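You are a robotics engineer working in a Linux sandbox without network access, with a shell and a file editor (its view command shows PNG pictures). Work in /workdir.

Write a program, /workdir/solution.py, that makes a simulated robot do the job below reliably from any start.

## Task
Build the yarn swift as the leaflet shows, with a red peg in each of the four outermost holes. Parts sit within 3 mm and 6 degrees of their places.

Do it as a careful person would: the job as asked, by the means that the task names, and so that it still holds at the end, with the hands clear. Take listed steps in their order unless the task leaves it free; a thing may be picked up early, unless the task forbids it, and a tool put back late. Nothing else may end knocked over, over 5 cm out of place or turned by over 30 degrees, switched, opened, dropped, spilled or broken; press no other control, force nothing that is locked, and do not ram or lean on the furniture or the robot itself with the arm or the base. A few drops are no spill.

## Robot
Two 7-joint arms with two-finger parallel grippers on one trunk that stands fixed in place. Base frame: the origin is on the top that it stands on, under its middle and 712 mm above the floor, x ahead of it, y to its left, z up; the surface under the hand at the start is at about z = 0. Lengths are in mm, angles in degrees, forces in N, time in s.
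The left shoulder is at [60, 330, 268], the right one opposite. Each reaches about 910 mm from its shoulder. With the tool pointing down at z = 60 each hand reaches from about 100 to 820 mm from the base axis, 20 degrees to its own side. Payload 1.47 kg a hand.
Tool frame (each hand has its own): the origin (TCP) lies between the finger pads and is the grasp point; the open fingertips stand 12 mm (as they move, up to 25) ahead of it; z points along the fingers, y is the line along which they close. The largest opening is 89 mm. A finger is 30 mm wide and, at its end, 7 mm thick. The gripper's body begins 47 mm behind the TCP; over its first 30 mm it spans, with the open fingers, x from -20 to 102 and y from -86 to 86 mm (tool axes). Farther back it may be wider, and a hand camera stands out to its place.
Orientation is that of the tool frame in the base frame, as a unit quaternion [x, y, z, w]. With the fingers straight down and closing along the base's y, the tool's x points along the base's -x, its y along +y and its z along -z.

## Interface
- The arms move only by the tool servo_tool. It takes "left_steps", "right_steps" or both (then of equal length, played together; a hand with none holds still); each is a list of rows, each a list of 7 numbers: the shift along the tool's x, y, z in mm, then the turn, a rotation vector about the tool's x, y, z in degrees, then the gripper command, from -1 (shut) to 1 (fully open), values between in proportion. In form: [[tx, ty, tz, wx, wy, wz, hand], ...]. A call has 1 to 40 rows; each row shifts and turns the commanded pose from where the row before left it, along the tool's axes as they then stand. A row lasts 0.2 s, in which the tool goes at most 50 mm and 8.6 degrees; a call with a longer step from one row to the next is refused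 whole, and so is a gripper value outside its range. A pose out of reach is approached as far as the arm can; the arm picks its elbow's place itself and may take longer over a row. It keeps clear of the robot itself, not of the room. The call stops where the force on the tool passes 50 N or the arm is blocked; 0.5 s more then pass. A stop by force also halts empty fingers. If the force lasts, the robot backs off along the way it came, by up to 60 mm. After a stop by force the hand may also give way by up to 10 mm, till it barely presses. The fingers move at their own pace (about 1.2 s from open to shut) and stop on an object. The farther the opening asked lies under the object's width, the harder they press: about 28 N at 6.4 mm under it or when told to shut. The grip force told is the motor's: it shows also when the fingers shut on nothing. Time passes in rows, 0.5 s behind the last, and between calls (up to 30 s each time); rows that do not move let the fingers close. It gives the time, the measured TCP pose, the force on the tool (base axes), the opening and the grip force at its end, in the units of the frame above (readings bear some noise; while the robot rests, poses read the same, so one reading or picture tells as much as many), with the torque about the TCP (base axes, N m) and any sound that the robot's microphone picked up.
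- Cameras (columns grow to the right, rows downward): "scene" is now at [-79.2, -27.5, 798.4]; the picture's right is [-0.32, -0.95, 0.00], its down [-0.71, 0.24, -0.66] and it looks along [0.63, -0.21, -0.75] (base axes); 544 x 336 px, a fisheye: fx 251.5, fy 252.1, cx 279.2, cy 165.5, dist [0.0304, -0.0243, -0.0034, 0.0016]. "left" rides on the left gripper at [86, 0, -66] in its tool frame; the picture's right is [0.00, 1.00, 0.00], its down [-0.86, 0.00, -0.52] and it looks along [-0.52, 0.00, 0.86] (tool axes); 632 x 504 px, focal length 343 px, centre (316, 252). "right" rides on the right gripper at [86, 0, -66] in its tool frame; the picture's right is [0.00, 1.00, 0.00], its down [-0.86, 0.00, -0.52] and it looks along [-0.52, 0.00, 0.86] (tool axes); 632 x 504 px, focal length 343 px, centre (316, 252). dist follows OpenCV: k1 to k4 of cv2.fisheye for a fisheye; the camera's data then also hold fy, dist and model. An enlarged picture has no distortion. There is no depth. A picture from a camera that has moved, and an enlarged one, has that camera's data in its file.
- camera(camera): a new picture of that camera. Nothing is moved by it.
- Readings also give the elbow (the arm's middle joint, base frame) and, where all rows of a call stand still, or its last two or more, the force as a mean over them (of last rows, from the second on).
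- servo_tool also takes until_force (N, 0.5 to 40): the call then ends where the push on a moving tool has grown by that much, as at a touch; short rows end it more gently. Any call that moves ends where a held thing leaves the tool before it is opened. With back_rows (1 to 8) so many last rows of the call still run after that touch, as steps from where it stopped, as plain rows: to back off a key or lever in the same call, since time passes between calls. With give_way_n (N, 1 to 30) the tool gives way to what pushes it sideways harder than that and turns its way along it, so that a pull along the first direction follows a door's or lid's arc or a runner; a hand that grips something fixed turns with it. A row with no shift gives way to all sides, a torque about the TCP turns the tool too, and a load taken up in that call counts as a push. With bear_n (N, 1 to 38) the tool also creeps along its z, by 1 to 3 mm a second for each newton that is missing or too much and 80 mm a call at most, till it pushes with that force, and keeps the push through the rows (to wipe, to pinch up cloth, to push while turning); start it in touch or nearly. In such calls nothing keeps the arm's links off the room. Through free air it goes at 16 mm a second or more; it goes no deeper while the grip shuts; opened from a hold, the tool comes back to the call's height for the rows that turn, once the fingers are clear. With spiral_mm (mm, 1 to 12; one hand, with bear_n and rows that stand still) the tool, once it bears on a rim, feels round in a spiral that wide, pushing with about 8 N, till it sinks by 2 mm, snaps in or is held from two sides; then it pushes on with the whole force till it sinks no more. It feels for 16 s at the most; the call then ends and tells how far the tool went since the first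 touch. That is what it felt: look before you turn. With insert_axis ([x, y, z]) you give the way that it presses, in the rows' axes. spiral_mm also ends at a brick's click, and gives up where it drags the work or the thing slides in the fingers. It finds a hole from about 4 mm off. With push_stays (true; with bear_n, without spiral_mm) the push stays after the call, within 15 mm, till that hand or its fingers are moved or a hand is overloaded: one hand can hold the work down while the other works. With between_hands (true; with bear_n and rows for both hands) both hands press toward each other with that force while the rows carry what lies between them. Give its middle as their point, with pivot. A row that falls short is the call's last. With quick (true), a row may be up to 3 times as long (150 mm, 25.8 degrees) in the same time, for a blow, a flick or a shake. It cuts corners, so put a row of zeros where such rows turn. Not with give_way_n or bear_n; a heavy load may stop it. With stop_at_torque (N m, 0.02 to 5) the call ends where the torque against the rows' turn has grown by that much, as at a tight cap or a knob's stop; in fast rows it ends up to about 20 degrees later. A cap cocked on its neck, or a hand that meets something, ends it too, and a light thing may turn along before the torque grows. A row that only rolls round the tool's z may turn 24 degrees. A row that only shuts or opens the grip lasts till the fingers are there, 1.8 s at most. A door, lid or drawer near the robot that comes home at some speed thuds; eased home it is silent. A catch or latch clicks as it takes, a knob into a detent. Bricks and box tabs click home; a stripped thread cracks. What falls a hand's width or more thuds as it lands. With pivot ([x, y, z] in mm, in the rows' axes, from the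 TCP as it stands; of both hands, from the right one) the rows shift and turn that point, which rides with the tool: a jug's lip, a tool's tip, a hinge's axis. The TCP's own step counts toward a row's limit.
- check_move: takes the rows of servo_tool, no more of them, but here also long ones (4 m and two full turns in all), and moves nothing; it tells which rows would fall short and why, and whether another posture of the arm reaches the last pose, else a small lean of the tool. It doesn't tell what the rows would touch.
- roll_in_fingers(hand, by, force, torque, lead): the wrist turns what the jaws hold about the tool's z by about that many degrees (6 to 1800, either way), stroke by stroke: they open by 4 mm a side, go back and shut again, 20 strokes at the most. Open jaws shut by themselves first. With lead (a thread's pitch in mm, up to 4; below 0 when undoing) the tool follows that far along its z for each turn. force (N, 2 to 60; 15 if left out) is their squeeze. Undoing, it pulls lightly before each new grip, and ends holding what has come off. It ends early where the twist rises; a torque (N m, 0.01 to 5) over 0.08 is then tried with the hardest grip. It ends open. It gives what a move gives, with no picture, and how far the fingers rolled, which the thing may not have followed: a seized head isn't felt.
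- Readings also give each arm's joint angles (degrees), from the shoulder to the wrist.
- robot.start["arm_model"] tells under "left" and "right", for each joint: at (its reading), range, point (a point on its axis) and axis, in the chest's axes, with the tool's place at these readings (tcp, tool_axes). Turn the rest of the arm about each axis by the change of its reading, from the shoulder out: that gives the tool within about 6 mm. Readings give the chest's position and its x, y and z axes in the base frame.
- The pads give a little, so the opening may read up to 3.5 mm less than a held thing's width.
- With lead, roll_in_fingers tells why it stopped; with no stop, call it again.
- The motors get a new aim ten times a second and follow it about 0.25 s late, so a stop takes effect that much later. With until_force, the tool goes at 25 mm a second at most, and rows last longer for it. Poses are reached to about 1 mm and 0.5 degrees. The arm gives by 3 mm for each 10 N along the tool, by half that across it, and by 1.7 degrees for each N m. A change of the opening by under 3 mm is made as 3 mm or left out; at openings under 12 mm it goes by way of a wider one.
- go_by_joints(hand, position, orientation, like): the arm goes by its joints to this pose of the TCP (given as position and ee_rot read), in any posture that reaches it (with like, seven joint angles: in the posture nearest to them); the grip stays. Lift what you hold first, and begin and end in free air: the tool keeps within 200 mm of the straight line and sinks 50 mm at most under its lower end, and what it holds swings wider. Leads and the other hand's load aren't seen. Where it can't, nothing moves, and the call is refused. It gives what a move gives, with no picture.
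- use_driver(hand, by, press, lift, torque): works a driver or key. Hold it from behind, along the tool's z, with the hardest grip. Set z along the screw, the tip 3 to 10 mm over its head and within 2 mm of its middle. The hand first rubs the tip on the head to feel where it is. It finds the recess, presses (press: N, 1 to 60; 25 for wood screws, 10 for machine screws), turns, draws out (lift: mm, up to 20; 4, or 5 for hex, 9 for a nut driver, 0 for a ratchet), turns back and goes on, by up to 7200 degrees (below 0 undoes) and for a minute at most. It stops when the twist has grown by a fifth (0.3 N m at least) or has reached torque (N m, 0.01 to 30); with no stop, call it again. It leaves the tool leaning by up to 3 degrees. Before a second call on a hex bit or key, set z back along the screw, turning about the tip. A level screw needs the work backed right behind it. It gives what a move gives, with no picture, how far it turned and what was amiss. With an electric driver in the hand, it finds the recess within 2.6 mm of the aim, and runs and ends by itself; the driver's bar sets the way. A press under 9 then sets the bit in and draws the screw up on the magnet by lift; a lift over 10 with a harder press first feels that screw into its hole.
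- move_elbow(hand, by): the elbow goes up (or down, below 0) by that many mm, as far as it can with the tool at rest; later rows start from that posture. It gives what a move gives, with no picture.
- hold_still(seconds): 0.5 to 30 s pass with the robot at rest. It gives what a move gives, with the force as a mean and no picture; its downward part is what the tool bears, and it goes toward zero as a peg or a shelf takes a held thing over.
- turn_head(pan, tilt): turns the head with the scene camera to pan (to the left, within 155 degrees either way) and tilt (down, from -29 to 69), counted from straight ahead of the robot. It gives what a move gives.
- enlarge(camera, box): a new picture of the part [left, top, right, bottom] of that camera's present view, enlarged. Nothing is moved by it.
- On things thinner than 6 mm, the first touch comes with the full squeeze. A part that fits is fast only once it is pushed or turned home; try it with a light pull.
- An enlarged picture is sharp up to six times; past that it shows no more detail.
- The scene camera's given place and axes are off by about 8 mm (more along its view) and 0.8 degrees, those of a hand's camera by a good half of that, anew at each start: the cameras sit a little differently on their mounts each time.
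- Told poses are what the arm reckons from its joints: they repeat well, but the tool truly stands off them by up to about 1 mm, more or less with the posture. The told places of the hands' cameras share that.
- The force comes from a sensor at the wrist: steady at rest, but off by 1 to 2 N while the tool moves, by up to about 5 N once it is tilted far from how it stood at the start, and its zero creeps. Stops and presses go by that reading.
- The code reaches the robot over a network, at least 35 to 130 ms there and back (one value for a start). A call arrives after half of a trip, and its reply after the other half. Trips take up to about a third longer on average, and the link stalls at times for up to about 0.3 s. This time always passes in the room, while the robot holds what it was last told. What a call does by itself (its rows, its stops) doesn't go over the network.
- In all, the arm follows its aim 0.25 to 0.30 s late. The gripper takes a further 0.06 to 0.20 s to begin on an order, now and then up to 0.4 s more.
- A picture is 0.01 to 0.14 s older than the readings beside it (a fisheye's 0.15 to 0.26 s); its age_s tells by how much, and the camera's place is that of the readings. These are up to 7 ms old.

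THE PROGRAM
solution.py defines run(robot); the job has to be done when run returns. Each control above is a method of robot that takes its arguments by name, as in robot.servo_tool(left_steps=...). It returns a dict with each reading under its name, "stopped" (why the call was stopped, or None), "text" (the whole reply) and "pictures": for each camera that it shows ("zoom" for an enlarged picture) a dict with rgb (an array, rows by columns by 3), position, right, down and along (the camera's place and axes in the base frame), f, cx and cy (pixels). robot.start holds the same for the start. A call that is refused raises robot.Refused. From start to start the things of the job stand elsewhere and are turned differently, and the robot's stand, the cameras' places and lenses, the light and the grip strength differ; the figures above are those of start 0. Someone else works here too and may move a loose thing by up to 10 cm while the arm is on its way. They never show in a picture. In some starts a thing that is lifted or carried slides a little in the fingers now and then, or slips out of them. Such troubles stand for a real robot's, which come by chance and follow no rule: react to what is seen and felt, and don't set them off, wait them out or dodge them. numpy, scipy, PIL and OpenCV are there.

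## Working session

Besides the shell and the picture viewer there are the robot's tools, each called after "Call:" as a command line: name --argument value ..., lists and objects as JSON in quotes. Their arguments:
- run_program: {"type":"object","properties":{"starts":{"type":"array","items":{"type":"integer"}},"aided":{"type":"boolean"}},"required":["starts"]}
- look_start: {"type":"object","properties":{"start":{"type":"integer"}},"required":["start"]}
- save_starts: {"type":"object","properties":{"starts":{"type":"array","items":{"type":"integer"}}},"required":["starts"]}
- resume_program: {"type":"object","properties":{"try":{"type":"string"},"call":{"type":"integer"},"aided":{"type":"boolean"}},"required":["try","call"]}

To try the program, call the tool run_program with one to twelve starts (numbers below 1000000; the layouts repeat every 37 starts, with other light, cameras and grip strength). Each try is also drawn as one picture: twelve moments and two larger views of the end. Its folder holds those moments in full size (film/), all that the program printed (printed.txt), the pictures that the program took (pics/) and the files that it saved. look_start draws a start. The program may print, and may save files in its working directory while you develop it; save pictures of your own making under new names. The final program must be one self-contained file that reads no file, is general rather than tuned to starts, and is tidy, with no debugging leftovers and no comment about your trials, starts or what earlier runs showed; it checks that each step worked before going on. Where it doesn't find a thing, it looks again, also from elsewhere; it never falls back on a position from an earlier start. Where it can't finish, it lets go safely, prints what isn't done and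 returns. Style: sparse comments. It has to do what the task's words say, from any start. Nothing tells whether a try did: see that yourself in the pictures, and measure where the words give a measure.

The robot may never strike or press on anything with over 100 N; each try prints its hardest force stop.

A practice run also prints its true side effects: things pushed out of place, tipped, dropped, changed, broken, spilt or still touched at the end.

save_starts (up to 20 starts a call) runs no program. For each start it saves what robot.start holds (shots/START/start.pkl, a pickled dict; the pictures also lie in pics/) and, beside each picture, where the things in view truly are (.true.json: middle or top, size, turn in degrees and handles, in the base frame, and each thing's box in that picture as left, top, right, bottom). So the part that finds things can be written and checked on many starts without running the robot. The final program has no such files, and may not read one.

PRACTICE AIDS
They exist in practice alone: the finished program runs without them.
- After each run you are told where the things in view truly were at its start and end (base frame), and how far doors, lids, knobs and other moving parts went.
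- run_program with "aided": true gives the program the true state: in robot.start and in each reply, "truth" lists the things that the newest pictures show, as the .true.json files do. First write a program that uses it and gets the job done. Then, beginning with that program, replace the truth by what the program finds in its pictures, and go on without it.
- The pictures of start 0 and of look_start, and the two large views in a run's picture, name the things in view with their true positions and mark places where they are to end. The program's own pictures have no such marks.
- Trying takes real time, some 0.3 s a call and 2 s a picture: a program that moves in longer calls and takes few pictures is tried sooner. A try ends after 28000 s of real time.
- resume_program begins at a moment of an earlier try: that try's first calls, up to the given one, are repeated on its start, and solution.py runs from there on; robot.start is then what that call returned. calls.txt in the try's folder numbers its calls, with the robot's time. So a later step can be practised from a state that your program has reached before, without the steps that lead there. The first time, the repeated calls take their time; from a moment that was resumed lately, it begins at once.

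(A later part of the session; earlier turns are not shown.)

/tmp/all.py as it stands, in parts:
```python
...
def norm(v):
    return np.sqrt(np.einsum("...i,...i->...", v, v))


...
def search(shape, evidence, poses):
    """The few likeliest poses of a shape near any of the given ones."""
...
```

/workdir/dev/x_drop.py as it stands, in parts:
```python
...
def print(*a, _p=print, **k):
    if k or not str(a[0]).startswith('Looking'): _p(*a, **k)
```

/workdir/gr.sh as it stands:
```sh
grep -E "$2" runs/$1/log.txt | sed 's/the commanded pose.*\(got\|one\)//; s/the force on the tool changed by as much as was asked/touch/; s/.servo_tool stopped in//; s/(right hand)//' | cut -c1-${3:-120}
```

Call:
run_program --starts '[72,97,127,137,141,151,175,180,183,161,109,113]' --aided true

```text
start 72: the program ran to its end; ended at 714 s after 540 calls; force stops 0; side effects: none; picture: runs/100_start72/film.png
truly, at the start (base frame, mm): swift cross foot middle [334.0, -32.0, 18.0], turned -95.0 degrees; swift spindle middle [255.0, -50.0, 50.0], turned -90.0 degrees; swift collar middle [370.0, -286.0, 17.0], turned -57.0 degrees; plain swift arm middle [169.0, -94.0, 15.0], turned -102.0 degrees; teal swift arm middle [149.0, -569.0, 15.0], turned -86.0 degrees; swift peg middle [255.0, -580.0, 53.0], turned -90.0 degrees; swift peg middle [255.0, -665.0, 53.0], turned -90.0 degrees; swift peg middle [345.0, -580.0, 53.0], turned -90.0 degrees; swift peg middle [345.0, -665.0, 53.0], turned -90.0 degrees; felt pen middle [613.0, -64.0, 298.0], turned -100.0 degrees; felt pen middle [612.0, -80.0, 302.0], turned -99.0 degrees; felt pen middle [623.0, -58.0, 298.0], turned 55.0 degrees; felt pen middle [612.0, -95.0, 302.0], turned 50.0 degrees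; felt pen middle [625.0, -99.0, 298.0], turned -103.0 degrees; felt pen middle [612.0, -124.0, 298.0], turned 56.0 degrees; jute pouch middle [635.0, -93.0, 310.0], turned -90.0 degrees
truly, at the end (base frame, mm): swift cross foot middle [285.0, -350.0, 18.0], turned 180.0 degrees; swift spindle middle [285.0, -350.0, 54.0], turned -18.0 degrees; swift collar middle [285.0, -350.0, 41.0], turned -44.0 degrees; plain swift arm middle [285.0, -350.0, 61.0], turned 135.0 degrees; teal swift arm middle [285.0, -350.0, 61.0], turned 45.0 degrees; swift peg middle [401.0, -233.0, 101.0], turned -29.0 degrees; swift peg middle [402.0, -467.0, 101.0], turned -42.0 degrees; swift peg middle [169.0, -467.0, 101.0], turned -115.0 degrees; swift peg middle [168.0, -233.0, 101.0], turned 0.0 degrees; coloured pencil middle [610.0, -701.0, 308.0], turned -133.0 degrees; coloured pencil middle [617.0, -671.0, 307.0], turned 117.0 degrees; coloured pencil middle [616.0, -728.0, 307.0], turned -155.0 degrees; paper towel roll middle [590.0, 433.0, 302.0], turned 90.0 degrees; coloured pencil middle [623.0, -714.0, 305.0], turned 143.0 degrees; jute pouch middle [635.0, -692.0, 310.0], turned -90.0 degrees; coloured pencil middle [654.0, -683.0, 310.0], turned -10.0 degrees
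truly, parts that move: left socket flap turns from 0 (shut) to 95 (open) degrees: -0 at the start, -0 to -0 on the way, -0 at the end
Looking again: stopped in row 13 (right hand): the held thing left the tool; the commanded pose is now the measured one
The yarn swift is built.

start 97: the program ran to its end; ended at 498 s after 346 calls; force stops 0; side effects: none; picture: runs/100_start97/film.png
truly, at the start (base frame, mm): swift cross foot middle [369.0, -6.0, 18.0], turned 114.0 degrees; swift spindle middle [255.0, -50.0, 50.0], turned -90.0 degrees; swift collar middle [293.0, -170.0, 17.0], turned -19.0 degrees; plain swift arm middle [150.0, -155.0, 15.0], turned -90.0 degrees; teal swift arm middle [141.0, -616.0, 15.0], turned -96.0 degrees; swift peg middle [255.0, -580.0, 53.0], turned -90.0 degrees; swift peg middle [255.0, -665.0, 53.0], turned -90.0 degrees; swift peg middle [345.0, -580.0, 53.0], turned -90.0 degrees; swift peg middle [345.0, -665.0, 53.0], turned -90.0 degrees; jute pouch middle [635.0, -93.0, 310.0], turned -90.0 degrees; twine roll middle [623.0, -333.0, 246.0], turned -90.0 degrees; twine roll middle [623.0, -333.0, 322.0], turned -90.0 degrees; sealed crayon case middle [625.0, 136.0, 422.0], turned -90.0 degrees; yarn swift leaflet middle [510.0, -350.0, 133.0], turned -90.0 degrees; big clear tub middle [623.0, -397.0, 296.0], turned -90.0 degrees; twine roll middle [623.0, -397.0, 246.0], turned -90.0 degrees
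truly, at the end (base frame, mm): swift cross foot middle [285.0, -350.0, 18.0], turned 0.0 degrees; swift spindle middle [285.0, -350.0, 54.0], turned -150.0 degrees; swift collar middle [285.0, -350.0, 41.0], turned -44.0 degrees; plain swift arm middle [285.0, -350.0, 61.0], turned 134.0 degrees; teal swift arm middle [285.0, -350.0, 61.0], turned 44.0 degrees; swift peg middle [402.0, -234.0, 101.0], turned -16.0 degrees; swift peg middle [400.0, -468.0, 101.0], turned -46.0 degrees; swift peg middle [167.0, -465.0, 101.0], turned -106.0 degrees; swift peg middle [169.0, -232.0, 101.0], turned 0.0 degrees; coloured pencil middle [610.0, -701.0, 308.0], turned -133.0 degrees; coloured pencil middle [617.0, -671.0, 307.0], turned 117.0 degrees; paper towel roll middle [590.0, 433.0, 302.0], turned 90.0 degrees; coloured pencil middle [616.0, -728.0, 307.0], turned -155.0 degrees; jute pouch middle [635.0, -692.0, 310.0], turned -90.0 degrees; coloured pencil middle [654.0, -683.0, 310.0], turned -10.0 degrees; felt pen middle [611.0, -882.0, 305.0], turned -52.0 degrees
truly, parts that move: left socket flap turns from 0 (shut) to 95 (open) degrees: -0 at the start, -0 to -0 on the way, -0 at the end
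The yarn swift is built.

start 127: the program ran to its end; ended at 486 s after 360 calls; force stops 0; side effects: none; picture: runs/100_start127/film.png
truly, at the start (base frame, mm): swift cross foot middle [363.0, -15.0, 18.0], turned -91.0 degrees; swift collar middle [305.0, -134.0, 17.0], turned 74.0 degrees; plain swift arm middle [163.0, -112.0, 15.0], turned -89.0 degrees; teal swift arm middle [114.0, -642.0, 14.0], turned 99.0 degrees; swift peg middle [255.0, -580.0, 53.0], turned -90.0 degrees; swift peg middle [255.0, -665.0, 53.0], turned -90.0 degrees; swift peg middle [345.0, -580.0, 53.0], turned -90.0 degrees; swift peg middle [345.0, -665.0, 53.0], turned -90.0 degrees; jute pouch middle [635.0, -93.0, 310.0], turned -90.0 degrees; twine roll middle [623.0, -333.0, 246.0], turned -90.0 degrees; twine roll middle [623.0, -333.0, 322.0], turned -90.0 degrees; yarn swift leaflet middle [510.0, -350.0, 133.0], turned -90.0 degrees; sealed crayon case middle [625.0, 136.0, 422.0], turned -90.0 degrees; twine roll middle [623.0, -397.0, 246.0], turned -90.0 degrees; big clear tub middle [623.0, -397.0, 296.0], turned -90.0 degrees; twine roll middle [623.0, -397.0, 322.0], turned -90.0 degrees
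truly, at the end (base frame, mm): swift cross foot middle [285.0, -350.0, 18.0], turned 180.0 degrees; swift spindle middle [285.0, -350.0, 54.0], turned -150.0 degrees; swift collar middle [284.0, -350.0, 41.0], turned 46.0 degrees; plain swift arm middle [284.0, -350.0, 61.0], turned 135.0 degrees; teal swift arm middle [284.0, -350.0, 61.0], turned -135.0 degrees; swift peg middle [402.0, -234.0, 101.0], turned -15.0 degrees; swift peg middle [400.0, -467.0, 101.0], turned -44.0 degrees; swift peg middle [167.0, -466.0, 101.0], turned -105.0 degrees; swift peg middle [169.0, -232.0, 101.0], turned -1.0 degrees; coloured pencil middle [610.0, -701.0, 308.0], turned -133.0 degrees; coloured pencil middle [617.0, -671.0, 307.0], turned 117.0 degrees; coloured pencil middle [616.0, -728.0, 307.0], turned -155.0 degrees; paper towel roll middle [590.0, 433.0, 302.0], turned 90.0 degrees; coloured pencil middle [623.0, -714.0, 305.0], turned 143.0 degrees; jute pouch middle [635.0, -692.0, 310.0], turned -90.0 degrees; coloured pencil middle [654.0, -683.0, 310.0], turned -10.0 degrees
truly, parts that move: left socket flap turns from 0 (shut) to 95 (open) degrees: -0 at the start, -0 to -0 on the way, -0 at the end
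The yarn swift is built.

start 137: the program ran to its end; ended at 519 s after 366 calls; force stops 0; side effects: none; picture: runs/100_start137/film.png
truly, at the start (base frame, mm): swift cross foot middle [301.0, 136.0, 17.0], turned 179.0 degrees; swift collar middle [285.0, 2.0, 17.0], turned 122.0 degrees; plain swift arm middle [150.0, -55.0, 15.0], turned -90.0 degrees; teal swift arm middle [178.0, -528.0, 15.0], turned -80.0 degrees; swift peg middle [255.0, -480.0, 53.0], turned -90.0 degrees; swift peg middle [255.0, -565.0, 53.0], turned -90.0 degrees; swift peg middle [345.0, -480.0, 53.0], turned -90.0 degrees; swift peg middle [345.0, -565.0, 53.0], turned -90.0 degrees; jute pouch middle [635.0, 7.0, 310.0], turned -90.0 degrees; twine roll middle [623.0, -233.0, 246.0], turned -90.0 degrees; twine roll middle [623.0, -233.0, 322.0], turned -90.0 degrees; yarn swift leaflet middle [510.0, -250.0, 133.0], turned -90.0 degrees; big clear tub middle [623.0, -297.0, 296.0], turned -90.0 degrees; twine roll middle [623.0, -297.0, 246.0], turned -90.0 degrees; twine roll middle [623.0, -297.0, 322.0], turned -90.0 degrees; big tub lid middle [623.0, -297.0, 394.0], turned -90.0 degrees
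truly, at the end (base frame, mm): swift cross foot middle [283.0, -249.0, 18.0], turned -180.0 degrees; swift spindle middle [283.0, -249.0, 54.0], turned -134.0 degrees; swift collar middle [283.0, -248.0, 41.0], turned 93.0 degrees; plain swift arm middle [283.0, -248.0, 61.0], turned 135.0 degrees; teal swift arm middle [283.0, -248.0, 61.0], turned 45.0 degrees; swift peg middle [399.0, -132.0, 101.0], turned -14.0 degrees; swift peg middle [166.0, -132.0, 101.0], turned 30.0 degrees; swift peg middle [400.0, -364.0, 101.0], turned -60.0 degrees; felt pen middle [612.0, -24.0, 298.0], turned 56.0 degrees; paper towel roll middle [590.0, 533.0, 302.0], turned 90.0 degrees; jute pouch middle [635.0, 7.0, 310.0], turned -90.0 degrees; sealed crayon case middle [625.0, 236.0, 422.0], turned -90.0 degrees; twine roll middle [623.0, -233.0, 246.0], turned -90.0 degrees; left socket flap middle [579.0, 500.0, 4.0], turned to -0.0 degrees (shut 0.0, open 95.0); yarn swift leaflet middle [510.0, -250.0, 133.0], turned -90.0 degrees
truly, parts that move: left socket flap turns from 0 (shut) to 95 (open) degrees: -0 at the start, -0 to -0 on the way, -0 at the end
The yarn swift is built.

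start 141: the program ran to its end; ended at 563 s after 395 calls; force stops 0; side effects: none; picture: runs/100_start141/film.png
truly, at the start (base frame, mm): swift cross foot middle [416.0, 194.0, 17.0], turned -169.0 degrees; swift spindle middle [255.0, 150.0, 50.0], turned -90.0 degrees; swift collar middle [211.0, 242.0, 15.0], turned -115.0 degrees; plain swift arm middle [150.0, 45.0, 15.0], turned -90.0 degrees; teal swift arm middle [175.0, -461.0, 15.0], turned -102.0 degrees; swift peg middle [255.0, -380.0, 53.0], turned -90.0 degrees; swift peg middle [255.0, -465.0, 53.0], turned -90.0 degrees; swift peg middle [345.0, -380.0, 53.0], turned -90.0 degrees; swift peg middle [345.0, -465.0, 53.0], turned -90.0 degrees; twine roll middle [624.0, -133.0, 322.0], turned -90.0 degrees; twine roll middle [624.0, -133.0, 246.0], turned -90.0 degrees; felt pen middle [612.0, 76.0, 298.0], turned 56.0 degrees; twine roll middle [624.0, -197.0, 322.0], turned -90.0 degrees; big clear tub middle [624.0, -197.0, 296.0], turned -90.0 degrees; felt pen middle [612.0, 105.0, 302.0], turned 50.0 degrees; yarn swift leaflet middle [510.0, -150.0, 133.0], turned -90.0 degrees
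truly, at the end (base frame, mm): swift cross foot middle [285.0, -150.0, 18.0], turned -180.0 degrees; swift spindle middle [285.0, -150.0, 54.0], turned -120.0 degrees; swift collar middle [285.0, -150.0, 41.0], turned -89.0 degrees; plain swift arm middle [285.0, -149.0, 61.0], turned 135.0 degrees; teal swift arm middle [285.0, -149.0, 61.0], turned 45.0 degrees; swift peg middle [402.0, -32.0, 101.0], turned -30.0 degrees; swift peg middle [169.0, -33.0, 101.0], turned 16.0 degrees; swift peg middle [169.0, -266.0, 101.0], turned -46.0 degrees; swift peg middle [402.0, -266.0, 101.0], turned -60.0 degrees; felt pen middle [613.0, 136.0, 298.0], turned -100.0 degrees; felt pen middle [612.0, 120.0, 302.0], turned -99.0 degrees; felt pen middle [612.0, 105.0, 302.0], turned 50.0 degrees; felt pen middle [612.0, 76.0, 298.0], turned 56.0 degrees; jute pouch middle [635.0, 107.0, 310.0], turned -90.0 degrees; sealed crayon case middle [625.0, 337.0, 422.0], turned -90.0 degrees; paper towel roll middle [590.0, 633.0, 302.0], turned 90.0 degrees
Looking again: there is no way to the collar
The yarn swift is built.

start 151: the program ran to its end; ended at 515 s after 371 calls; force stops 0; side effects: none; picture: runs/100_start151/film.png
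truly, at the start (base frame, mm): swift cross foot middle [409.0, -17.0, 18.0], turned 111.0 degrees; swift collar middle [325.0, -165.0, 17.0], turned -20.0 degrees; plain swift arm middle [150.0, -155.0, 15.0], turned -90.0 degrees; teal swift arm middle [130.0, -595.0, 15.0], turned 111.0 degrees; swift peg middle [255.0, -580.0, 53.0], turned -90.0 degrees; swift peg middle [255.0, -665.0, 53.0], turned -90.0 degrees; swift peg middle [345.0, -580.0, 53.0], turned -90.0 degrees; swift peg middle [345.0, -665.0, 53.0], turned -90.0 degrees; felt pen middle [612.0, -80.0, 302.0], turned -99.0 degrees; felt pen middle [612.0, -95.0, 302.0], turned 50.0 degrees; felt pen middle [612.0, -124.0, 298.0], turned 56.0 degrees; felt pen middle [629.0, -113.0, 295.0], turned -165.0 degrees; jute pouch middle [635.0, -93.0, 310.0], turned -90.0 degrees; sealed crayon case middle [625.0, 136.0, 422.0], turned -90.0 degrees; twine roll middle [623.0, -333.0, 322.0], turned -90.0 degrees; twine roll middle [623.0, -333.0, 246.0], turned -90.0 degrees
truly, at the end (base frame, mm): swift cross foot middle [285.0, -350.0, 18.0], turned 0.0 degrees; swift spindle middle [285.0, -350.0, 54.0], turned -150.0 degrees; swift collar middle [285.0, -350.0, 41.0], turned -45.0 degrees; plain swift arm middle [285.0, -349.0, 61.0], turned 135.0 degrees; teal swift arm middle [285.0, -350.0, 61.0], turned -135.0 degrees; swift peg middle [402.0, -233.0, 101.0], turned -7.0 degrees; swift peg middle [402.0, -467.0, 101.0], turned -42.0 degrees; swift peg middle [169.0, -467.0, 101.0], turned -105.0 degrees; swift peg middle [169.0, -233.0, 101.0], turned 0.0 degrees; coloured pencil middle [610.0, -701.0, 308.0], turned -133.0 degrees; coloured pencil middle [610.0, -721.0, 308.0], turned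 -146.0 degrees; coloured pencil middle [617.0, -671.0, 307.0], turned 117.0 degrees; coloured pencil middle [616.0, -728.0, 307.0], turned -155.0 degrees; paper towel roll middle [590.0, 433.0, 302.0], turned 90.0 degrees; jute pouch middle [635.0, -692.0, 310.0], turned -90.0 degrees; coloured pencil middle [654.0, -683.0, 310.0], turned -10.0 degrees
truly, parts that move: left socket flap turns from 0 (shut) to 95 (open) degrees: -0 at the start, -0 to -0 on the way, -0 at the end
Looking again: the cross foot isn't where it was seen
The yarn swift is built.

start 175: the program ran to its end; ended at 541 s after 388 calls; force stops 0; side effects: none; picture: runs/100_start175/film.png
truly, at the start (base frame, mm): swift cross foot middle [377.0, 211.0, 17.0], turned -86.0 degrees; swift spindle middle [255.0, 150.0, 50.0], turned -90.0 degrees; swift collar middle [246.0, 89.0, 17.0], turned 101.0 degrees; plain swift arm middle [150.0, 45.0, 15.0], turned -90.0 degrees; teal swift arm middle [171.0, -465.0, 15.0], turned -98.0 degrees; swift peg middle [255.0, -380.0, 53.0], turned -90.0 degrees; swift peg middle [255.0, -465.0, 53.0], turned -90.0 degrees; swift peg middle [345.0, -380.0, 53.0], turned -90.0 degrees; yarn swift leaflet middle [510.0, -150.0, 133.0], turned -90.0 degrees; twine roll middle [624.0, -133.0, 322.0], turned -90.0 degrees; twine roll middle [624.0, -197.0, 246.0], turned -90.0 degrees; big clear tub middle [624.0, -197.0, 296.0], turned -90.0 degrees; twine roll middle [624.0, -197.0, 322.0], turned -90.0 degrees; felt pen middle [629.0, 87.0, 295.0], turned -165.0 degrees; jute pouch middle [635.0, 107.0, 310.0], turned -90.0 degrees; twine roll middle [624.0, -261.0, 246.0], turned -90.0 degrees
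truly, at the end (base frame, mm): swift cross foot middle [285.0, -149.0, 18.0], turned -180.0 degrees; swift spindle middle [285.0, -149.0, 54.0], turned -120.0 degrees; swift collar middle [285.0, -149.0, 41.0], turned 90.0 degrees; plain swift arm middle [285.0, -149.0, 61.0], turned 135.0 degrees; teal swift arm middle [285.0, -149.0, 61.0], turned 45.0 degrees; swift peg middle [402.0, -33.0, 101.0], turned -30.0 degrees; swift peg middle [169.0, -32.0, 101.0], turned 16.0 degrees; swift peg middle [169.0, -266.0, 101.0], turned -46.0 degrees; swift peg middle [402.0, -266.0, 101.0], turned -60.0 degrees; felt pen middle [613.0, 136.0, 298.0], turned -100.0 degrees; felt pen middle [612.0, 120.0, 302.0], turned -99.0 degrees; felt pen middle [612.0, 105.0, 302.0], turned 50.0 degrees; felt pen middle [612.0, 76.0, 298.0], turned 56.0 degrees; jute pouch middle [635.0, 107.0, 310.0], turned -90.0 degrees; sealed crayon case middle [625.0, 337.0, 422.0], turned -90.0 degrees; paper towel roll middle [590.0, 633.0, 302.0], turned 90.0 degrees
Looking again: stopped in row 5 (right hand): the held thing left the tool; the commanded pose is now the measured one
The yarn swift is built.

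start 180: the program ran to its end; ended at 513 s after 356 calls; force stops 0; side effects: none; picture: runs/100_start180/film.png
truly, at the start (base frame, mm): swift cross foot middle [397.0, 3.0, 18.0], turned -123.0 degrees; swift collar middle [346.0, -403.0, 17.0], turned 3.0 degrees; plain swift arm middle [150.0, -155.0, 15.0], turned -90.0 degrees; teal swift arm middle [153.0, -607.0, 15.0], turned 71.0 degrees; swift peg middle [255.0, -580.0, 53.0], turned -90.0 degrees; swift peg middle [255.0, -665.0, 53.0], turned -90.0 degrees; swift peg middle [345.0, -580.0, 53.0], turned -90.0 degrees; swift peg middle [345.0, -665.0, 53.0], turned -90.0 degrees; felt pen middle [612.0, -80.0, 302.0], turned -99.0 degrees; felt pen middle [612.0, -95.0, 302.0], turned 50.0 degrees; jute pouch middle [635.0, -93.0, 310.0], turned -90.0 degrees; felt pen middle [612.0, -124.0, 298.0], turned 56.0 degrees; felt pen middle [629.0, -113.0, 295.0], turned -165.0 degrees; sealed crayon case middle [625.0, 136.0, 422.0], turned -90.0 degrees; twine roll middle [623.0, -333.0, 246.0], turned -90.0 degrees; twine roll middle [623.0, -333.0, 322.0], turned -90.0 degrees
truly, at the end (base frame, mm): swift cross foot middle [285.0, -350.0, 18.0], turned 180.0 degrees; swift spindle middle [285.0, -350.0, 54.0], turned -149.0 degrees; swift collar middle [285.0, -349.0, 41.0], turned 0.0 degrees; plain swift arm middle [286.0, -349.0, 61.0], turned 135.0 degrees; teal swift arm middle [286.0, -350.0, 61.0], turned -135.0 degrees; swift peg middle [402.0, -233.0, 101.0], turned -14.0 degrees; swift peg middle [403.0, -466.0, 101.0], turned -45.0 degrees; swift peg middle [170.0, -467.0, 101.0], turned -105.0 degrees; swift peg middle [169.0, -233.0, 101.0], turned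 1.0 degrees; coloured pencil middle [610.0, -701.0, 308.0], turned -133.0 degrees; coloured pencil middle [610.0, -721.0, 308.0], turned -146.0 degrees; coloured pencil middle [617.0, -671.0, 307.0], turned 117.0 degrees; coloured pencil middle [616.0, -728.0, 307.0], turned -155.0 degrees; paper towel roll middle [590.0, 433.0, 302.0], turned 90.0 degrees; jute pouch middle [635.0, -692.0, 310.0], turned -90.0 degrees; coloured pencil middle [654.0, -683.0, 310.0], turned -10.0 degrees
truly, parts that move: left socket flap turns from 0 (shut) to 95 (open) degrees: -0 at the start, -0 to -0 on the way, -0 at the end
The yarn swift is built.

start 183: the program ran to its end; ended at 489 s after 356 calls; force stops 0; side effects: none; picture: runs/100_start183/film.png
truly, at the start (base frame, mm): swift cross foot middle [334.0, -32.0, 18.0], turned -95.0 degrees; swift spindle middle [255.0, -50.0, 50.0], turned -90.0 degrees; swift collar middle [370.0, -286.0, 17.0], turned -57.0 degrees; plain swift arm middle [169.0, -94.0, 15.0], turned -102.0 degrees; teal swift arm middle [149.0, -569.0, 15.0], turned -86.0 degrees; swift peg middle [255.0, -580.0, 53.0], turned -90.0 degrees; swift peg middle [255.0, -665.0, 53.0], turned -90.0 degrees; swift peg middle [345.0, -580.0, 53.0], turned -90.0 degrees; swift peg middle [345.0, -665.0, 53.0], turned -90.0 degrees; felt pen middle [612.0, -80.0, 302.0], turned -99.0 degrees; jute pouch middle [635.0, -93.0, 310.0], turned -90.0 degrees; sealed crayon case middle [625.0, 136.0, 422.0], turned -90.0 degrees; twine roll middle [623.0, -333.0, 322.0], turned -90.0 degrees; twine roll middle [623.0, -333.0, 246.0], turned -90.0 degrees; twine roll middle [623.0, -397.0, 322.0], turned -90.0 degrees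; big clear tub middle [623.0, -397.0, 296.0], turned -90.0 degrees
truly, at the end (base frame, mm): swift cross foot middle [284.0, -350.0, 18.0], turned 180.0 degrees; swift spindle middle [284.0, -350.0, 54.0], turned -150.0 degrees; swift collar middle [284.0, -350.0, 41.0], turned -45.0 degrees; plain swift arm middle [284.0, -349.0, 61.0], turned 135.0 degrees; teal swift arm middle [284.0, -349.0, 61.0], turned 45.0 degrees; swift peg middle [402.0, -233.0, 101.0], turned -15.0 degrees; swift peg middle [400.0, -467.0, 101.0], turned -45.0 degrees; swift peg middle [167.0, -465.0, 101.0], turned -105.0 degrees; swift peg middle [169.0, -232.0, 101.0], turned 0.0 degrees; coloured pencil middle [610.0, -701.0, 308.0], turned -133.0 degrees; coloured pencil middle [610.0, -721.0, 308.0], turned -146.0 degrees; coloured pencil middle [617.0, -671.0, 307.0], turned 117.0 degrees; coloured pencil middle [616.0, -728.0, 307.0], turned -155.0 degrees; paper towel roll middle [590.0, 433.0, 302.0], turned 90.0 degrees; coloured pencil middle [623.0, -714.0, 305.0], turned 143.0 degrees; jute pouch middle [635.0, -692.0, 310.0], turned -90.0 degrees
truly, parts that move: left socket flap turns from 0 (shut) to 95 (open) degrees: -0 at the start, -0 to -0 on the way, -0 at the end
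The yarn swift is built.

start 161: the program ran to its end; ended at 509 s after 378 calls; force stops 0; side effects: none; picture: runs/100_start161/film.png
truly, at the start (base frame, mm): swift cross foot middle [320.0, -83.0, 18.0], turned 93.0 degrees; swift spindle middle [255.0, -50.0, 50.0], turned -90.0 degrees; swift collar middle [386.0, -19.0, 17.0], turned -132.0 degrees; plain swift arm middle [150.0, -155.0, 15.0], turned -90.0 degrees; teal swift arm middle [150.0, -545.0, 15.0], turned -90.0 degrees; swift peg middle [255.0, -580.0, 53.0], turned -90.0 degrees; swift peg middle [255.0, -665.0, 53.0], turned -90.0 degrees; swift peg middle [345.0, -580.0, 53.0], turned -90.0 degrees; swift peg middle [345.0, -665.0, 53.0], turned -90.0 degrees; felt pen middle [612.0, -124.0, 298.0], turned 56.0 degrees; jute pouch middle [635.0, -93.0, 310.0], turned -90.0 degrees; sealed crayon case middle [625.0, 136.0, 422.0], turned -90.0 degrees; twine roll middle [623.0, -333.0, 246.0], turned -90.0 degrees; yarn swift leaflet middle [510.0, -350.0, 133.0], turned -90.0 degrees; twine roll middle [623.0, -333.0, 322.0], turned -90.0 degrees; twine roll middle [623.0, -397.0, 246.0], turned -90.0 degrees
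truly, at the end (base frame, mm): swift cross foot middle [285.0, -350.0, 18.0], turned 0.0 degrees; swift spindle middle [285.0, -350.0, 54.0], turned -150.0 degrees; swift collar middle [285.0, -350.0, 41.0], turned -179.0 degrees; plain swift arm middle [285.0, -350.0, 61.0], turned 135.0 degrees; teal swift arm middle [285.0, -349.0, 61.0], turned 45.0 degrees; swift peg middle [402.0, -233.0, 101.0], turned -18.0 degrees; swift peg middle [401.0, -467.0, 101.0], turned -43.0 degrees; swift peg middle [169.0, -466.0, 101.0], turned -105.0 degrees; swift peg middle [169.0, -232.0, 101.0], turned -12.0 degrees; coloured pencil middle [610.0, -701.0, 308.0], turned -133.0 degrees; coloured pencil middle [617.0, -671.0, 307.0], turned 117.0 degrees; coloured pencil middle [616.0, -728.0, 307.0], turned -155.0 degrees; paper towel roll middle [590.0, 433.0, 302.0], turned 90.0 degrees; jute pouch middle [635.0, -692.0, 310.0], turned -90.0 degrees; coloured pencil middle [654.0, -683.0, 310.0], turned -10.0 degrees; felt pen middle [611.0, -882.0, 305.0], turned -52.0 degrees
truly, parts that move: left socket flap turns from 0 (shut) to 95 (open) degrees: -0 at the start, -0 to -0 on the way, -0 at the end
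The yarn swift is built.

start 109: the program ran to its end; ended at 495 s after 346 calls; force stops 0; side effects: none; picture: runs/100_start109/film.png
truly, at the start (base frame, mm): swift cross foot middle [334.0, -32.0, 18.0], turned -95.0 degrees; swift spindle middle [255.0, -50.0, 50.0], turned -90.0 degrees; swift collar middle [370.0, -286.0, 17.0], turned -57.0 degrees; plain swift arm middle [169.0, -94.0, 15.0], turned -102.0 degrees; teal swift arm middle [149.0, -569.0, 15.0], turned -86.0 degrees; swift peg middle [255.0, -580.0, 53.0], turned -90.0 degrees; swift peg middle [255.0, -665.0, 53.0], turned -90.0 degrees; swift peg middle [345.0, -580.0, 53.0], turned -90.0 degrees; swift peg middle [345.0, -665.0, 53.0], turned -90.0 degrees; felt pen middle [612.0, -95.0, 302.0], turned 50.0 degrees; felt pen middle [612.0, -124.0, 298.0], turned 56.0 degrees; felt pen middle [629.0, -113.0, 295.0], turned -165.0 degrees; jute pouch middle [635.0, -93.0, 310.0], turned -90.0 degrees; sealed crayon case middle [625.0, 136.0, 422.0], turned -90.0 degrees; twine roll middle [623.0, -333.0, 322.0], turned -90.0 degrees; twine roll middle [623.0, -333.0, 246.0], turned -90.0 degrees
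truly, at the end (base frame, mm): swift cross foot middle [285.0, -349.0, 18.0], turned -180.0 degrees; swift spindle middle [284.0, -349.0, 54.0], turned -149.0 degrees; swift collar middle [285.0, -349.0, 41.0], turned -45.0 degrees; plain swift arm middle [284.0, -349.0, 61.0], turned 135.0 degrees; teal swift arm middle [284.0, -349.0, 61.0], turned 45.0 degrees; swift peg middle [400.0, -233.0, 101.0], turned -14.0 degrees; swift peg middle [401.0, -466.0, 101.0], turned -45.0 degrees; swift peg middle [167.0, -466.0, 101.0], turned -104.0 degrees; swift peg middle [167.0, -232.0, 101.0], turned 0.0 degrees; coloured pencil middle [610.0, -701.0, 308.0], turned -133.0 degrees; coloured pencil middle [610.0, -721.0, 308.0], turned -146.0 degrees; coloured pencil middle [617.0, -671.0, 307.0], turned 117.0 degrees; coloured pencil middle [616.0, -728.0, 307.0], turned -155.0 degrees; coloured pencil middle [623.0, -714.0, 305.0], turned 143.0 degrees; paper towel roll middle [590.0, 433.0, 302.0], turned 90.0 degrees; jute pouch middle [635.0, -692.0, 310.0], turned -90.0 degrees
truly, parts that move: left socket flap turns from 0 (shut) to 95 (open) degrees: -0 at the start, -0 to -0 on the way, -0 at the end
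The yarn swift is built.

start 113: the program ran to its end; ended at 729 s after 511 calls; force stops 0; side effects: none; picture: runs/100_start113/film.png
truly, at the start (base frame, mm): swift cross foot middle [328.0, -50.0, 18.0], turned 87.0 degrees; swift collar middle [357.0, -307.0, 17.0], turned 37.0 degrees; plain swift arm middle [150.0, -155.0, 15.0], turned -90.0 degrees; teal swift arm middle [171.0, -499.0, 15.0], turned 177.0 degrees; swift peg middle [255.0, -580.0, 53.0], turned -90.0 degrees; swift peg middle [255.0, -665.0, 53.0], turned -90.0 degrees; swift peg middle [345.0, -580.0, 53.0], turned -90.0 degrees; swift peg middle [345.0, -665.0, 53.0], turned -90.0 degrees; felt pen middle [612.0, -124.0, 298.0], turned 56.0 degrees; felt pen middle [629.0, -113.0, 295.0], turned -165.0 degrees; jute pouch middle [635.0, -93.0, 310.0], turned -90.0 degrees; sealed crayon case middle [625.0, 137.0, 422.0], turned -90.0 degrees; twine roll middle [624.0, -333.0, 322.0], turned -90.0 degrees; twine roll middle [624.0, -333.0, 246.0], turned -90.0 degrees; yarn swift leaflet middle [510.0, -350.0, 133.0], turned -90.0 degrees; twine roll middle [624.0, -397.0, 322.0], turned -90.0 degrees
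truly, at the end (base frame, mm): swift cross foot middle [285.0, -349.0, 18.0], turned 1.0 degrees; swift spindle middle [285.0, -349.0, 54.0], turned 125.0 degrees; swift collar middle [285.0, -349.0, 41.0], turned 1.0 degrees; plain swift arm middle [285.0, -349.0, 61.0], turned 135.0 degrees; teal swift arm middle [285.0, -349.0, 61.0], turned -135.0 degrees; swift peg middle [401.0, -232.0, 101.0], turned -1.0 degrees; swift peg middle [401.0, -467.0, 101.0], turned -45.0 degrees; swift peg middle [169.0, -466.0, 101.0], turned -95.0 degrees; swift peg middle [169.0, -232.0, 101.0], turned 1.0 degrees; coloured pencil middle [610.0, -701.0, 308.0], turned -133.0 degrees; coloured pencil middle [610.0, -720.0, 308.0], turned -146.0 degrees; coloured pencil middle [617.0, -670.0, 307.0], turned 117.0 degrees; coloured pencil middle [616.0, -728.0, 307.0], turned -155.0 degrees; paper towel roll middle [590.0, 433.0, 302.0], turned 90.0 degrees; jute pouch middle [635.0, -692.0, 310.0], turned -90.0 degrees; coloured pencil middle [654.0, -683.0, 310.0], turned -10.0 degrees
truly, parts that move: left socket flap turns from 0 (shut) to 95 (open) degrees: -0 at the start, -0 to -0 on the way, -0 at the end
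Looking again: stopped in row 7 (right hand): the held thing left the tool; the commanded pose is now the measured one
Looking again: the spindle lies the other way up
Looking again: the spindle isn't where it was seen
The yarn swift is built.
```

```bash
cd /workdir; cp -r src src_bak19; ./gr.sh 100_start137 "=====|bottom foot|cross foot|straighten|felt|board|cal |lowered|servo" 150 | cut -c1-150 | head -90
```

```text
[28 46] cal [ 1.6 -1.6 -7.6  0.1  0.  -0.1  1.2  5.2  0.   0.   0.   1. ] [ 264.9 -250.8    0.     0.     0.    -0. ] [0.8 0.7 0.8] [0.9 0.9 0.9] 0.63
[28 46] board 0.78 [-0. -0.  0.  0.  0. -0.]
[28 46] locate bottom foot [0, 1, 2, 3] 1 0.87 [-0.   0.2 -0.5 -0.5 -0.3  0.2] T [285.0, -250.0, 18.0] -90.0/0 e[-0.2 -0.7 -0.5]
[28 46] MISS cross foot [0, 1, 2, 3] 1 0.25 [ 5.5 -1.2  0.2  1.  -0.1 -0.2] T [301.0, 136.0, 17.0] 179.0/14 e[ -10.6 -387.8    0.7]
[28 46] find cross foot 8 0.91 T [301.0, 136.0, 17.0] 179.0/14 e[ 0.4 -1.   0.5]
[28 46] ===== cross foot
[29 46] plan cross foot 1.4 0.0 24 [ 0.  0. 30.] [ 58.7 547.4  32.1 -59.6  -7.5  11.3] [ 16.5 279.4  31.9 -16.4  -0.    0. ] z 172
[34 71] locate cross foot [7, 8] 1 0.99 [ 0.1  0.4 -0.9 -0.4  0.4  0.2] T [301.0, 136.0, 17.0] 179.0/14 e[ 0.5 -0.5 -0.4]
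[37 74] locate cross foot [7, 8, 9, 10] 1 0.97 [-0.1 -0.  -0.  -0.2  0.  -0. ] T [301.0, 136.0, 17.0] 179.0/14 e[ 0.4 -0.5 -0.4]
[37 74] locate cross foot [8, 10] 2 0.98 [-0.   0.  -0.1  0.   0.1 -0. ] T [301.0, 136.0, 17.0] 179.0/14 e[ 0.3 -0.5 -0.5]
[42 81] locate cross foot [11, 12] 1 0.90 [-0.4  0.1  0.2 -0.1  0.2 -0. ] T [301.0, 136.0, 47.0] 179.0/15 e[-0.2 -0.8 -0.5]
[46 88] locate cross foot [13, 14] 1 0.98 [ 0.2  0.   0.2 -0.1  0.2 -0. ] T [284.0, -251.0, 73.0] -180.0/1 e[0.3 0.1 0.1]
[46 88] swift bottom foot 1 0.95 [-0.2  0.6 -0.1  0.   0.   0.1] T [285.0, -250.0, 18.0] -90.0/0 e[-0.4 -0.  -0.5]
[49 92] locate cross foot [15, 16] 1 0.99 [-0.1 -0.1 -0.1 -0.1 -0.2  0.1] T [286.0, -250.0, 46.0] -179.0/0 e[-0.5 -0.5 -0.5]
[49 92] swift bottom foot 1 0.96 [-0.1  0.4  0.2 -0.   0.   0.2] T [285.0, -250.0, 18.0] -90.0/0 e[-0.4  0.3 -0.3]
[52 94] locate cross foot [17, 18] 1 0.99 [-0.   0.   0.  -0.1  0.  -0.1] T [284.0, -249.0, 46.0] -180.0/0 e[ 0.   0.1 -0.8]
[52 94] swift bottom foot 1 0.95 [-0.3 -0.1 -0.1  0.   0.  -0. ] T [285.0, -250.0, 18.0] -90.0/0 e[-0.8  0.3 -0.4]
[55 96] locate cross foot [19, 20] 1 0.98 [ 0.  -0.  -0.  -0.  -0.1  0. ] T [285.0, -250.0, 46.0] -179.0/0 e[-0.8  0.2  0. ]
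[55 96] swift bottom foot 1 0.97 [-0.   0.1 -0.1 -0.  -0.   0. ] T [285.0, -250.0, 18.0] -90.0/0 e[-0.8  0.4 -0.5]
[56 99]     row 12 : touch;    [328.2, -249.3, 42.5] [-0.4, -0.7, 0.3] 40.1
[57 101]     row 4 : touch;    [327.4, -249.5, 41.8] [-0.1, -0.4, -1.0] 40.1
[58 102]     row 4 : touch;    [327.4, -248.5, 42.6] [-0.1, -0.5, 0.5] 40.1
[59 104]     row 4 : touch;    [327.0, -248.6, 42.4] [0.5, -0.5, 0.6] 40.1
[62 106] locate cross foot [21, 22] 1 0.99 [-0.  -0.3  0.4  0.   0.3  0.2] T [284.0, -249.0, 18.0] -179.0/0 e[-0.8 -0.3 -0.2]
[62 106] swift bottom foot 1 0.87 [-1.2  1.3  0.1 -0.  -0.   0.2] T [284.0, -249.0, 18.0] -90.0/0 e[-1.   0.7 -0.4]
[62 106] lowered False [-1.1  0.5  1.2] [ 0.2 -1.   0.2 -0.1  0.1  0.1]
[66 110] swift bottom foot 2 0.91 [-0.2 -0.2 -0.3 -0.  -0.  -0.1] T [284.0, -249.0, 18.0] -90.0/0 e[-1.2  0.5 -0.7]
[66 110] locate cross foot [23, 24] 1 0.99 [ 0.2  0.   0.4 -0.  -0.3  0. ] T [283.0, -249.0, 18.0] -179.0/0 e[ 0.1 -0.4 -0.2]
[72 122] ===== spindle
[90 142] swift bottom foot 2 0.81 [ 0.2 -0.2 -0.8  0.  -0.  -0.3] T [284.0, -249.0, 18.0] -90.0/0 e[-0.9  0.3 -1.5]
[93 145] swift bottom foot 2 0.78 [-0.4 -0.1 -0.1 -0.   0.   0. ] T [284.0, -249.0, 18.0] -90.0/0 e[-1.4  0.2 -1.6]
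[96 147] swift bottom foot 2 0.75 [ 0.3  0.2 -0.2 -0.  -0.  -0. ] T [284.0, -249.0, 18.0] -90.0/0 e[-1.1  0.3 -1.8]
[99 149] swift bottom foot 2 0.78 [-0.2  0.2  0.1 -0.  -0.   0. ] T [284.0, -249.0, 18.0] -90.0/0 e[-1.4  0.5 -1.7]
[102 152] swift bottom foot 2 0.78 [-0.1 -0.2  0.1 -0.  -0.  -0. ] T [284.0, -249.0, 18.0] -90.0/0 e[-1.4  0.3 -1.5]
[105 154] swift bottom foot 2 0.74 [ 0.1  0.  -0.  -0.   0.  -0. ] T [284.0, -249.0, 18.0] -90.0/0 e[-1.3  0.3 -1.5]
[106 158]     row 13 : touch;    [283.1, -249.0, 87.4] [0.1, -0.3, 0.3] 11.9
[108 158] swift bottom foot 2 0.82 [ 0.1  0.3  0.3 -0.  -0.  -0. ] T [283.0, -249.0, 18.0] -90.0/0 e[-0.2  0.6 -1.3]
[108 158] lowered True [ 0.4 -0.5  1.9] [ 0.8 -0.4  1.7 -0.  -0.1  0.1]
[112 161] swift bottom foot 2 0.73 [ 0.2  0.   0.3  0.  -0.  -0. ] T [283.0, -249.0, 18.0] -90.0/0 e[-0.1  0.6 -1. ]
[113 163] ===== collar
[131 184] swift bottom foot 2 0.83 [ 0.1 -0.2 -0.2 -0.  -0.  -0. ] T [283.0, -249.0, 18.0] -90.0/0 e[ 0.   0.4 -1.2]
[134 187] swift bottom foot 2 0.89 [ 0.1 -0.1 -0.2  0.   0.   0. ] T [283.0, -249.0, 18.0] -90.0/0 e[ 0.1  0.3 -1.4]
[135 196]     row 38 : touch;    [282.4, -248.5, 58.2] [0.1, 0.3, 0.7] 40.1
[137 196] swift bottom foot 2 0.82 [-0.1  0.2  0.3 -0.   0.   0.1] T [283.0, -249.0, 18.0] -90.0/0 e[ 0.   0.5 -1.1]
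[137 196] lowered True [-0.3  0.1  2.1] [ 0.2 -0.1  1.9  0.1 -0.4  0.1]
[140 200] felt [-45.   40.1 -34.   39.1] 44 1.3 T [282.0, -249.0, 41.0] 93.0/0 e[0.8 0.5 0.7]
[141 202] straighten [ 0.2 -0.  -0. ] 0.00
[145 205] swift bottom foot 2 0.77 [ 0.  -0.1 -0.5 -0.   0.  -0.1] T [283.0, -249.0, 18.0] -90.0/0 e[ 0.   0.4 -1.6]
[146 207] ===== plain arm
[164 229] swift bottom foot 2 0.92 [-0.2  0.5  0.7  0.  -0.  -0.1] T [283.0, -249.0, 18.0] -90.0/0 e[-0.2  0.9 -0.9]
[167 232] swift bottom foot 2 0.91 [-0.1  0.2  0.   0.   0.   0. ] T [283.0, -249.0, 18.0] -90.0/0 e[-0.3  1.2 -0.9]
[170 238] swift bottom foot 2 0.80 [ 0.2  0.2 -0.2 -0.  -0.   0. ] T [283.0, -249.0, 18.0] -90.0/0 e[-0.1  1.4 -1.1]
[170 238] lowered False [0.3 0.4 1.1] [-0.  -0.2  0.7 -0.3 -0.2 -0.2]
[170 238] straighten [-0.2 -0.2  0. ] 0.20
[174 242] swift bottom foot 2 0.94 [-0.  -0.5  0.3  0.   0.  -0. ] T [283.0, -249.0, 18.0] -90.0/0 e[-0.1  0.9 -0.8]
[175 243] ===== teal arm
[194 272] swift bottom foot 2 0.90 [ 0.3  0.1  0.   0.   0.  -0. ] T [283.0, -249.0, 18.0] -90.0/0 e[ 0.2  1.  -0.8]
[197 275] swift bottom foot 2 0.89 [ 0.1  0.   0.1 -0.  -0.   0. ] T [283.0, -249.0, 18.0] -90.0/0 e[ 0.3  1.  -0.8]
[200 277] swift bottom foot 2 0.90 [-0.3  0.1  0.2  0.  -0.   0. ] T [283.0, -249.0, 18.0] -90.0/0 e[ 0.   1.1 -0.6]
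[203 284] swift bottom foot 2 0.83 [ 0.1  0.5  0.3 -0.  -0.   0. ] T [283.0, -249.0, 18.0] -90.0/0 e[ 0.1  1.6 -0.3]
[203 284] lowered False [0.5 0.5 1.1] [-0.7 -0.1  0.2  0.2 -0.6 -0. ]
[203 284] straighten [-0.4 -0.  -0. ] 0.57
[206 286] swift bottom foot 2 0.82 [ 0.1  0.3  0.2 -0.  -0.  -0. ] T [283.0, -249.0, 18.0] -90.0/0 e[ 0.3  1.9 -0. ]
[206 286] straighten [ 0.   0.6 -0. ] -0.07
[210 290] swift bottom foot 2 0.82 [-0.2 -1.  -0.4 -0.   0.   0.1] T [283.0, -249.0, 18.0] -90.0/0 e[ 0.1  1.  -0.4]
[211 291] ===== peg
[229 314] swift bottom foot 2 0.85 [-0.1 -0.2 -0.  -0.  -0.   0. ] T [283.0, -249.0, 18.0] -90.0/0 e[ 0.   0.8 -0.4]
[232 318] swift bottom foot 2 0.90 [-0.3 -0.1 -0.2 -0.  -0.   0. ] T [283.0, -249.0, 18.0] -90.0/0 e[-0.3  0.7 -0.6]
[236 334] swift bottom foot 2 0.89 [ 0.   0.  -0.4  0.  -0.   0. ] T [283.0, -249.0, 18.0] -90.0/0 e[-0.3  0.7 -1. ]
[236 334] straighten [-0.2 -0.1 -0. ] 0.00
[241 339] swift bottom foot 2 0.90 [-0.3 -0.2 -0.1 -0.  -0.  -0. ] T [283.0, -249.0, 18.0] -90.0/0 e[-0.6  0.5 -1. ]
[245 343] swift bottom foot 2 0.86 [ 0.2 -0.2 -0.1 -0.  -0.   0. ] T [283.0, -249.0, 18.0] -90.0/0 e[-0.4  0.3 -1.1]
[246 345] ===== peg
[264 366] swift bottom foot 2 0.89 [ 0.1  0.6  0.1 -0.   0.  -0. ] T [283.0, -249.0, 18.0] -90.0/0 e[-0.2  0.9 -1.1]
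[267 369] swift bottom foot 2 0.78 [-0.3  0.4  0.2 -0.   0.  -0. ] T [283.0, -249.0, 18.0] -90.0/0 e[-0.6  1.3 -0.9]
[271 386] swift bottom foot 2 0.76 [ 0.1 -0.2 -0.   0.  -0.  -0. ] T [283.0, -249.0, 18.0] -90.0/0 e[-0.4  1.2 -0.9]
[271 386] straighten [ 0.9 -0.4 -0. ] 0.00
[275 389] swift bottom foot 2 0.82 [-0.  -0.2 -0.1 -0.   0.   0. ] T [283.0, -249.0, 18.0] -90.0/0 e[-0.5  0.9 -1. ]
[279 393] swift bottom foot 2 0.89 [ 0.1  0.2 -0.1  0.   0.  -0. ] T [283.0, -249.0, 18.0] -90.0/0 e[-0.4  1.1 -1.1]
[280 395] ===== peg
[298 419] swift bottom foot 2 0.81 [ 1.  -0.4  0.7 -0.  -0.  -0.1] T [283.0, -249.0, 18.0] -90.0/0 e[ 0.7  0.7 -0.3]
[301 422] swift bottom foot 2 0.76 [-0.3  0.4  0.7  0.  -0.  -0.1] T [283.0, -249.0, 18.0] -90.0/0 e[0.3 1.1 0.4]
[304 425] swift bottom foot 2 0.73 [-0.1  0.2  0.2  0.   0.  -0. ] T [283.0, -249.0, 18.0] -90.0/0 e[0.3 1.3 0.6]
[308 441] swift bottom foot 2 0.71 [ 0.2  0.1  0.1  0.  -0.  -0. ] T [283.0, -249.0, 18.0] -90.0/0 e[0.5 1.4 0.6]
[308 441] straighten [ 0.5  1.8 -0. ] 0.00
[312 445] swift bottom foot 2 0.68 [-0.2  0.2 -0.1 -0.   0.  -0. ] T [283.0, -249.0, 18.0] -90.0/0 e[0.4 1.6 0.5]
[316 449] swift bottom foot 2 0.80 [-0.  -0.7 -0.   0.   0.  -0. ] T [283.0, -249.0, 18.0] -90.0/0 e[0.4 0.9 0.5]
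[317 451] ===== peg
[335 473] swift bottom foot 2 0.80 [ 0.1 -1.1  0.1 -0.   0.   0.1] T [283.0, -249.0, 18.0] -90.0/0 e[ 0.4 -0.3  0.6]
[338 477] swift bottom foot 2 0.91 [-0.2  0.5 -0.4 -0.   0.   0.1] T [283.0, -249.0, 18.0] -90.0/0 e[0.3 0.2 0.2]
```

```bash
cd /workdir && ./gr.sh 100_start137 "board" | tail -2; cat > dev/offs.py <<'E'
import glob,re,numpy as np,collections
def T(l):
    m=re.search(r'T \[([^\]]*)\] (-?[\d.]+)/(\d+)',l)
    return (np.array([float(x) for x in m[1].split(',')]),float(m[2]),int(m[3])) if m else None
D=collections.defaultdict(list)
for f in sorted(glob.glob('/workdir/runs/*/log.txt')):
    run=f.split('/')[3]
    if run<'055' or run[:3] in('038','039','054'): continue
    txt=open(f).read()
    if 'plan cross foot' not in txt or 'plan teal' not in txt: continue
    L=txt.split('\n')
    b=[l for l in L if 'bottom foot' in l and T(l)]
    if not b: continue
    hub=np.array([285,50*round(T(b[0])[0][1]/50)])
    k=next(i for i,l in enumerate(L) if '===== spindle' in l)
    s=[T(l)[0][:2]-hub for l in L[:k] if 'bottom foot' in l and T(l)][-1]
    touches=sum('.servo' in l for l in L[:k])
    out={}
    for n in ('bottom foot','cross foot','spindle','collar','plain arm','teal arm'):
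        c=[T(l) for l in L if re.search('(locate|swift|MISS) '+n,l) and T(l)]
        out[n]=np.linalg.norm(c[-1][0][:2]-hub); D[n].append(out[n])
    P=[T(l)[0][:2]-hub for l in L[-8:] if 'locate peg' in l and T(l)]
    pe=[np.linalg.norm(np.abs(p)-116.67) for p in P]; pe=[p for p in pe if p<10]
    D['peg'].append(max(pe) if pe else 0); D['after cross'].append(np.linalg.norm(s))
    if max(out.values())>1.9 or max(pe or [0])>2.4 or np.linalg.norm(s)>1.2: print(run,'foot after cross',s,'touches',touches,{k:round(float(v),1) for k,v in out.items()},np.round(pe,1))
for k,v in D.items(): print(k,len(v),sorted(collections.Counter(np.round(v,1).tolist()).items()))
E
python dev/offs.py
```

```text
[28 46] board 0.78 [-0. -0.  0.  0.  0. -0.]
[366 519] board 0.84 [ 0.1  0.   0.   0.   0.  -0. ]
055_start106 foot after cross [0. 0.] touches 1 {'bottom foot': 1.0, 'cross foot': 1.0, 'spindle': 1.4, 'collar': 2.2, 'plain arm': 1.4, 'teal arm': 1.4} [0.7 1.8 0.7 2.1]
055_start107 foot after cross [0. 0.] touches 1 {'bottom foot': 1.0, 'cross foot': 1.0, 'spindle': 1.0, 'collar': 1.0, 'plain arm': 1.0, 'teal arm': 1.0} [3.9 2.1 2.4 3.9]
055_start108 foot after cross [0. 0.] touches 0 {'bottom foot': 0.0, 'cross foot': 0.0, 'spindle': 0.0, 'collar': 0.0, 'plain arm': 0.0, 'teal arm': 1.0} [2.1 3.7 2.1 1.5]
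055_start109 foot after cross [0. 0.] touches 1 {'bottom foot': 1.0, 'cross foot': 1.4, 'spindle': 1.0, 'collar': 1.4, 'plain arm': 0.0, 'teal arm': 0.0} [0.7 3.5 0.7 0.7]
055_start110 foot after cross [0. 0.] touches 1 {'bottom foot': 0.0, 'cross foot': 0.0, 'spindle': 1.0, 'collar': 1.0, 'plain arm': 2.0, 'teal arm': 2.0} [3.  3.7 3.  1.4]
055_start112 foot after cross [0. 0.] touches 2 {'bottom foot': 0.0, 'cross foot': 1.0, 'spindle': 1.0, 'collar': 0.0, 'plain arm': 1.4, 'teal arm': 1.4} [0.7 2.4 2.4 2.7]
057_start107 foot after cross [0. 0.] touches 1 {'bottom foot': 1.0, 'cross foot': 1.0, 'spindle': 2.0, 'collar': 1.0, 'plain arm': 2.0, 'teal arm': 2.0} [2.8 2.4 2.4 3.9]
057_start113 foot after cross [0. 0.] touches 2 {'bottom foot': 1.4, 'cross foot': 1.4, 'spindle': 1.0, 'collar': 1.0, 'plain arm': 1.4, 'teal arm': 1.0} [2.4 1.5 2.4 1.8]
098_start180 foot after cross [0. 0.] touches 2 {'bottom foot': 0.0, 'cross foot': 0.0, 'spindle': 0.0, 'collar': 0.0, 'plain arm': 1.0, 'teal arm': 1.0} [1.7 2.4 1.7 0.5]
098_start183 foot after cross [0. 0.] touches 0 {'bottom foot': 0.0, 'cross foot': 1.0, 'spindle': 1.0, 'collar': 0.0, 'plain arm': 1.0, 'teal arm': 1.4} [2.9 1.4 2.9 0.7]
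099_start178 foot after cross [0. 0.] touches 1 {'bottom foot': 0.0, 'cross foot': 0.0, 'spindle': 1.4, 'collar': 1.0, 'plain arm': 1.4, 'teal arm': 2.2} [0.9 1.5 1.4 0.9]
100_start137 foot after cross [-1.  1.] touches 4 {'bottom foot': 2.2, 'cross foot': 2.2, 'spindle': 2.2, 'collar': 2.8, 'plain arm': 2.8, 'teal arm': 2.8} [3.  2.7 2.7 3.1]
bottom foot 35 [(0.0, 25), (1.0, 8), (1.4, 1), (2.2, 1)]
cross foot 35 [(0.0, 19), (1.0, 13), (1.4, 2), (2.2, 1)]
spindle 35 [(0.0, 15), (1.0, 13), (1.4, 5), (2.0, 1), (2.2, 1)]
collar 35 [(0.0, 14), (1.0, 18), (1.4, 1), (2.2, 1), (2.8, 1)]
plain arm 35 [(0.0, 11), (1.0, 13), (1.4, 8), (2.0, 2), (2.8, 1)]
teal arm 35 [(0.0, 10), (1.0, 15), (1.4, 6), (2.0, 2), (2.2, 1), (2.8, 1)]
peg 35 [(0.7, 5), (1.4, 2), (1.5, 6), (1.7, 4), (1.8, 2), (1.9, 1), (2.1, 5), (2.4, 2), (2.7, 1), (2.9, 1), (3.1, 1), (3.5, 1), (3.7, 2), (3.9, 2)]
after cross 35 [(0.0, 32), (1.0, 2), (1.4, 1)]
```

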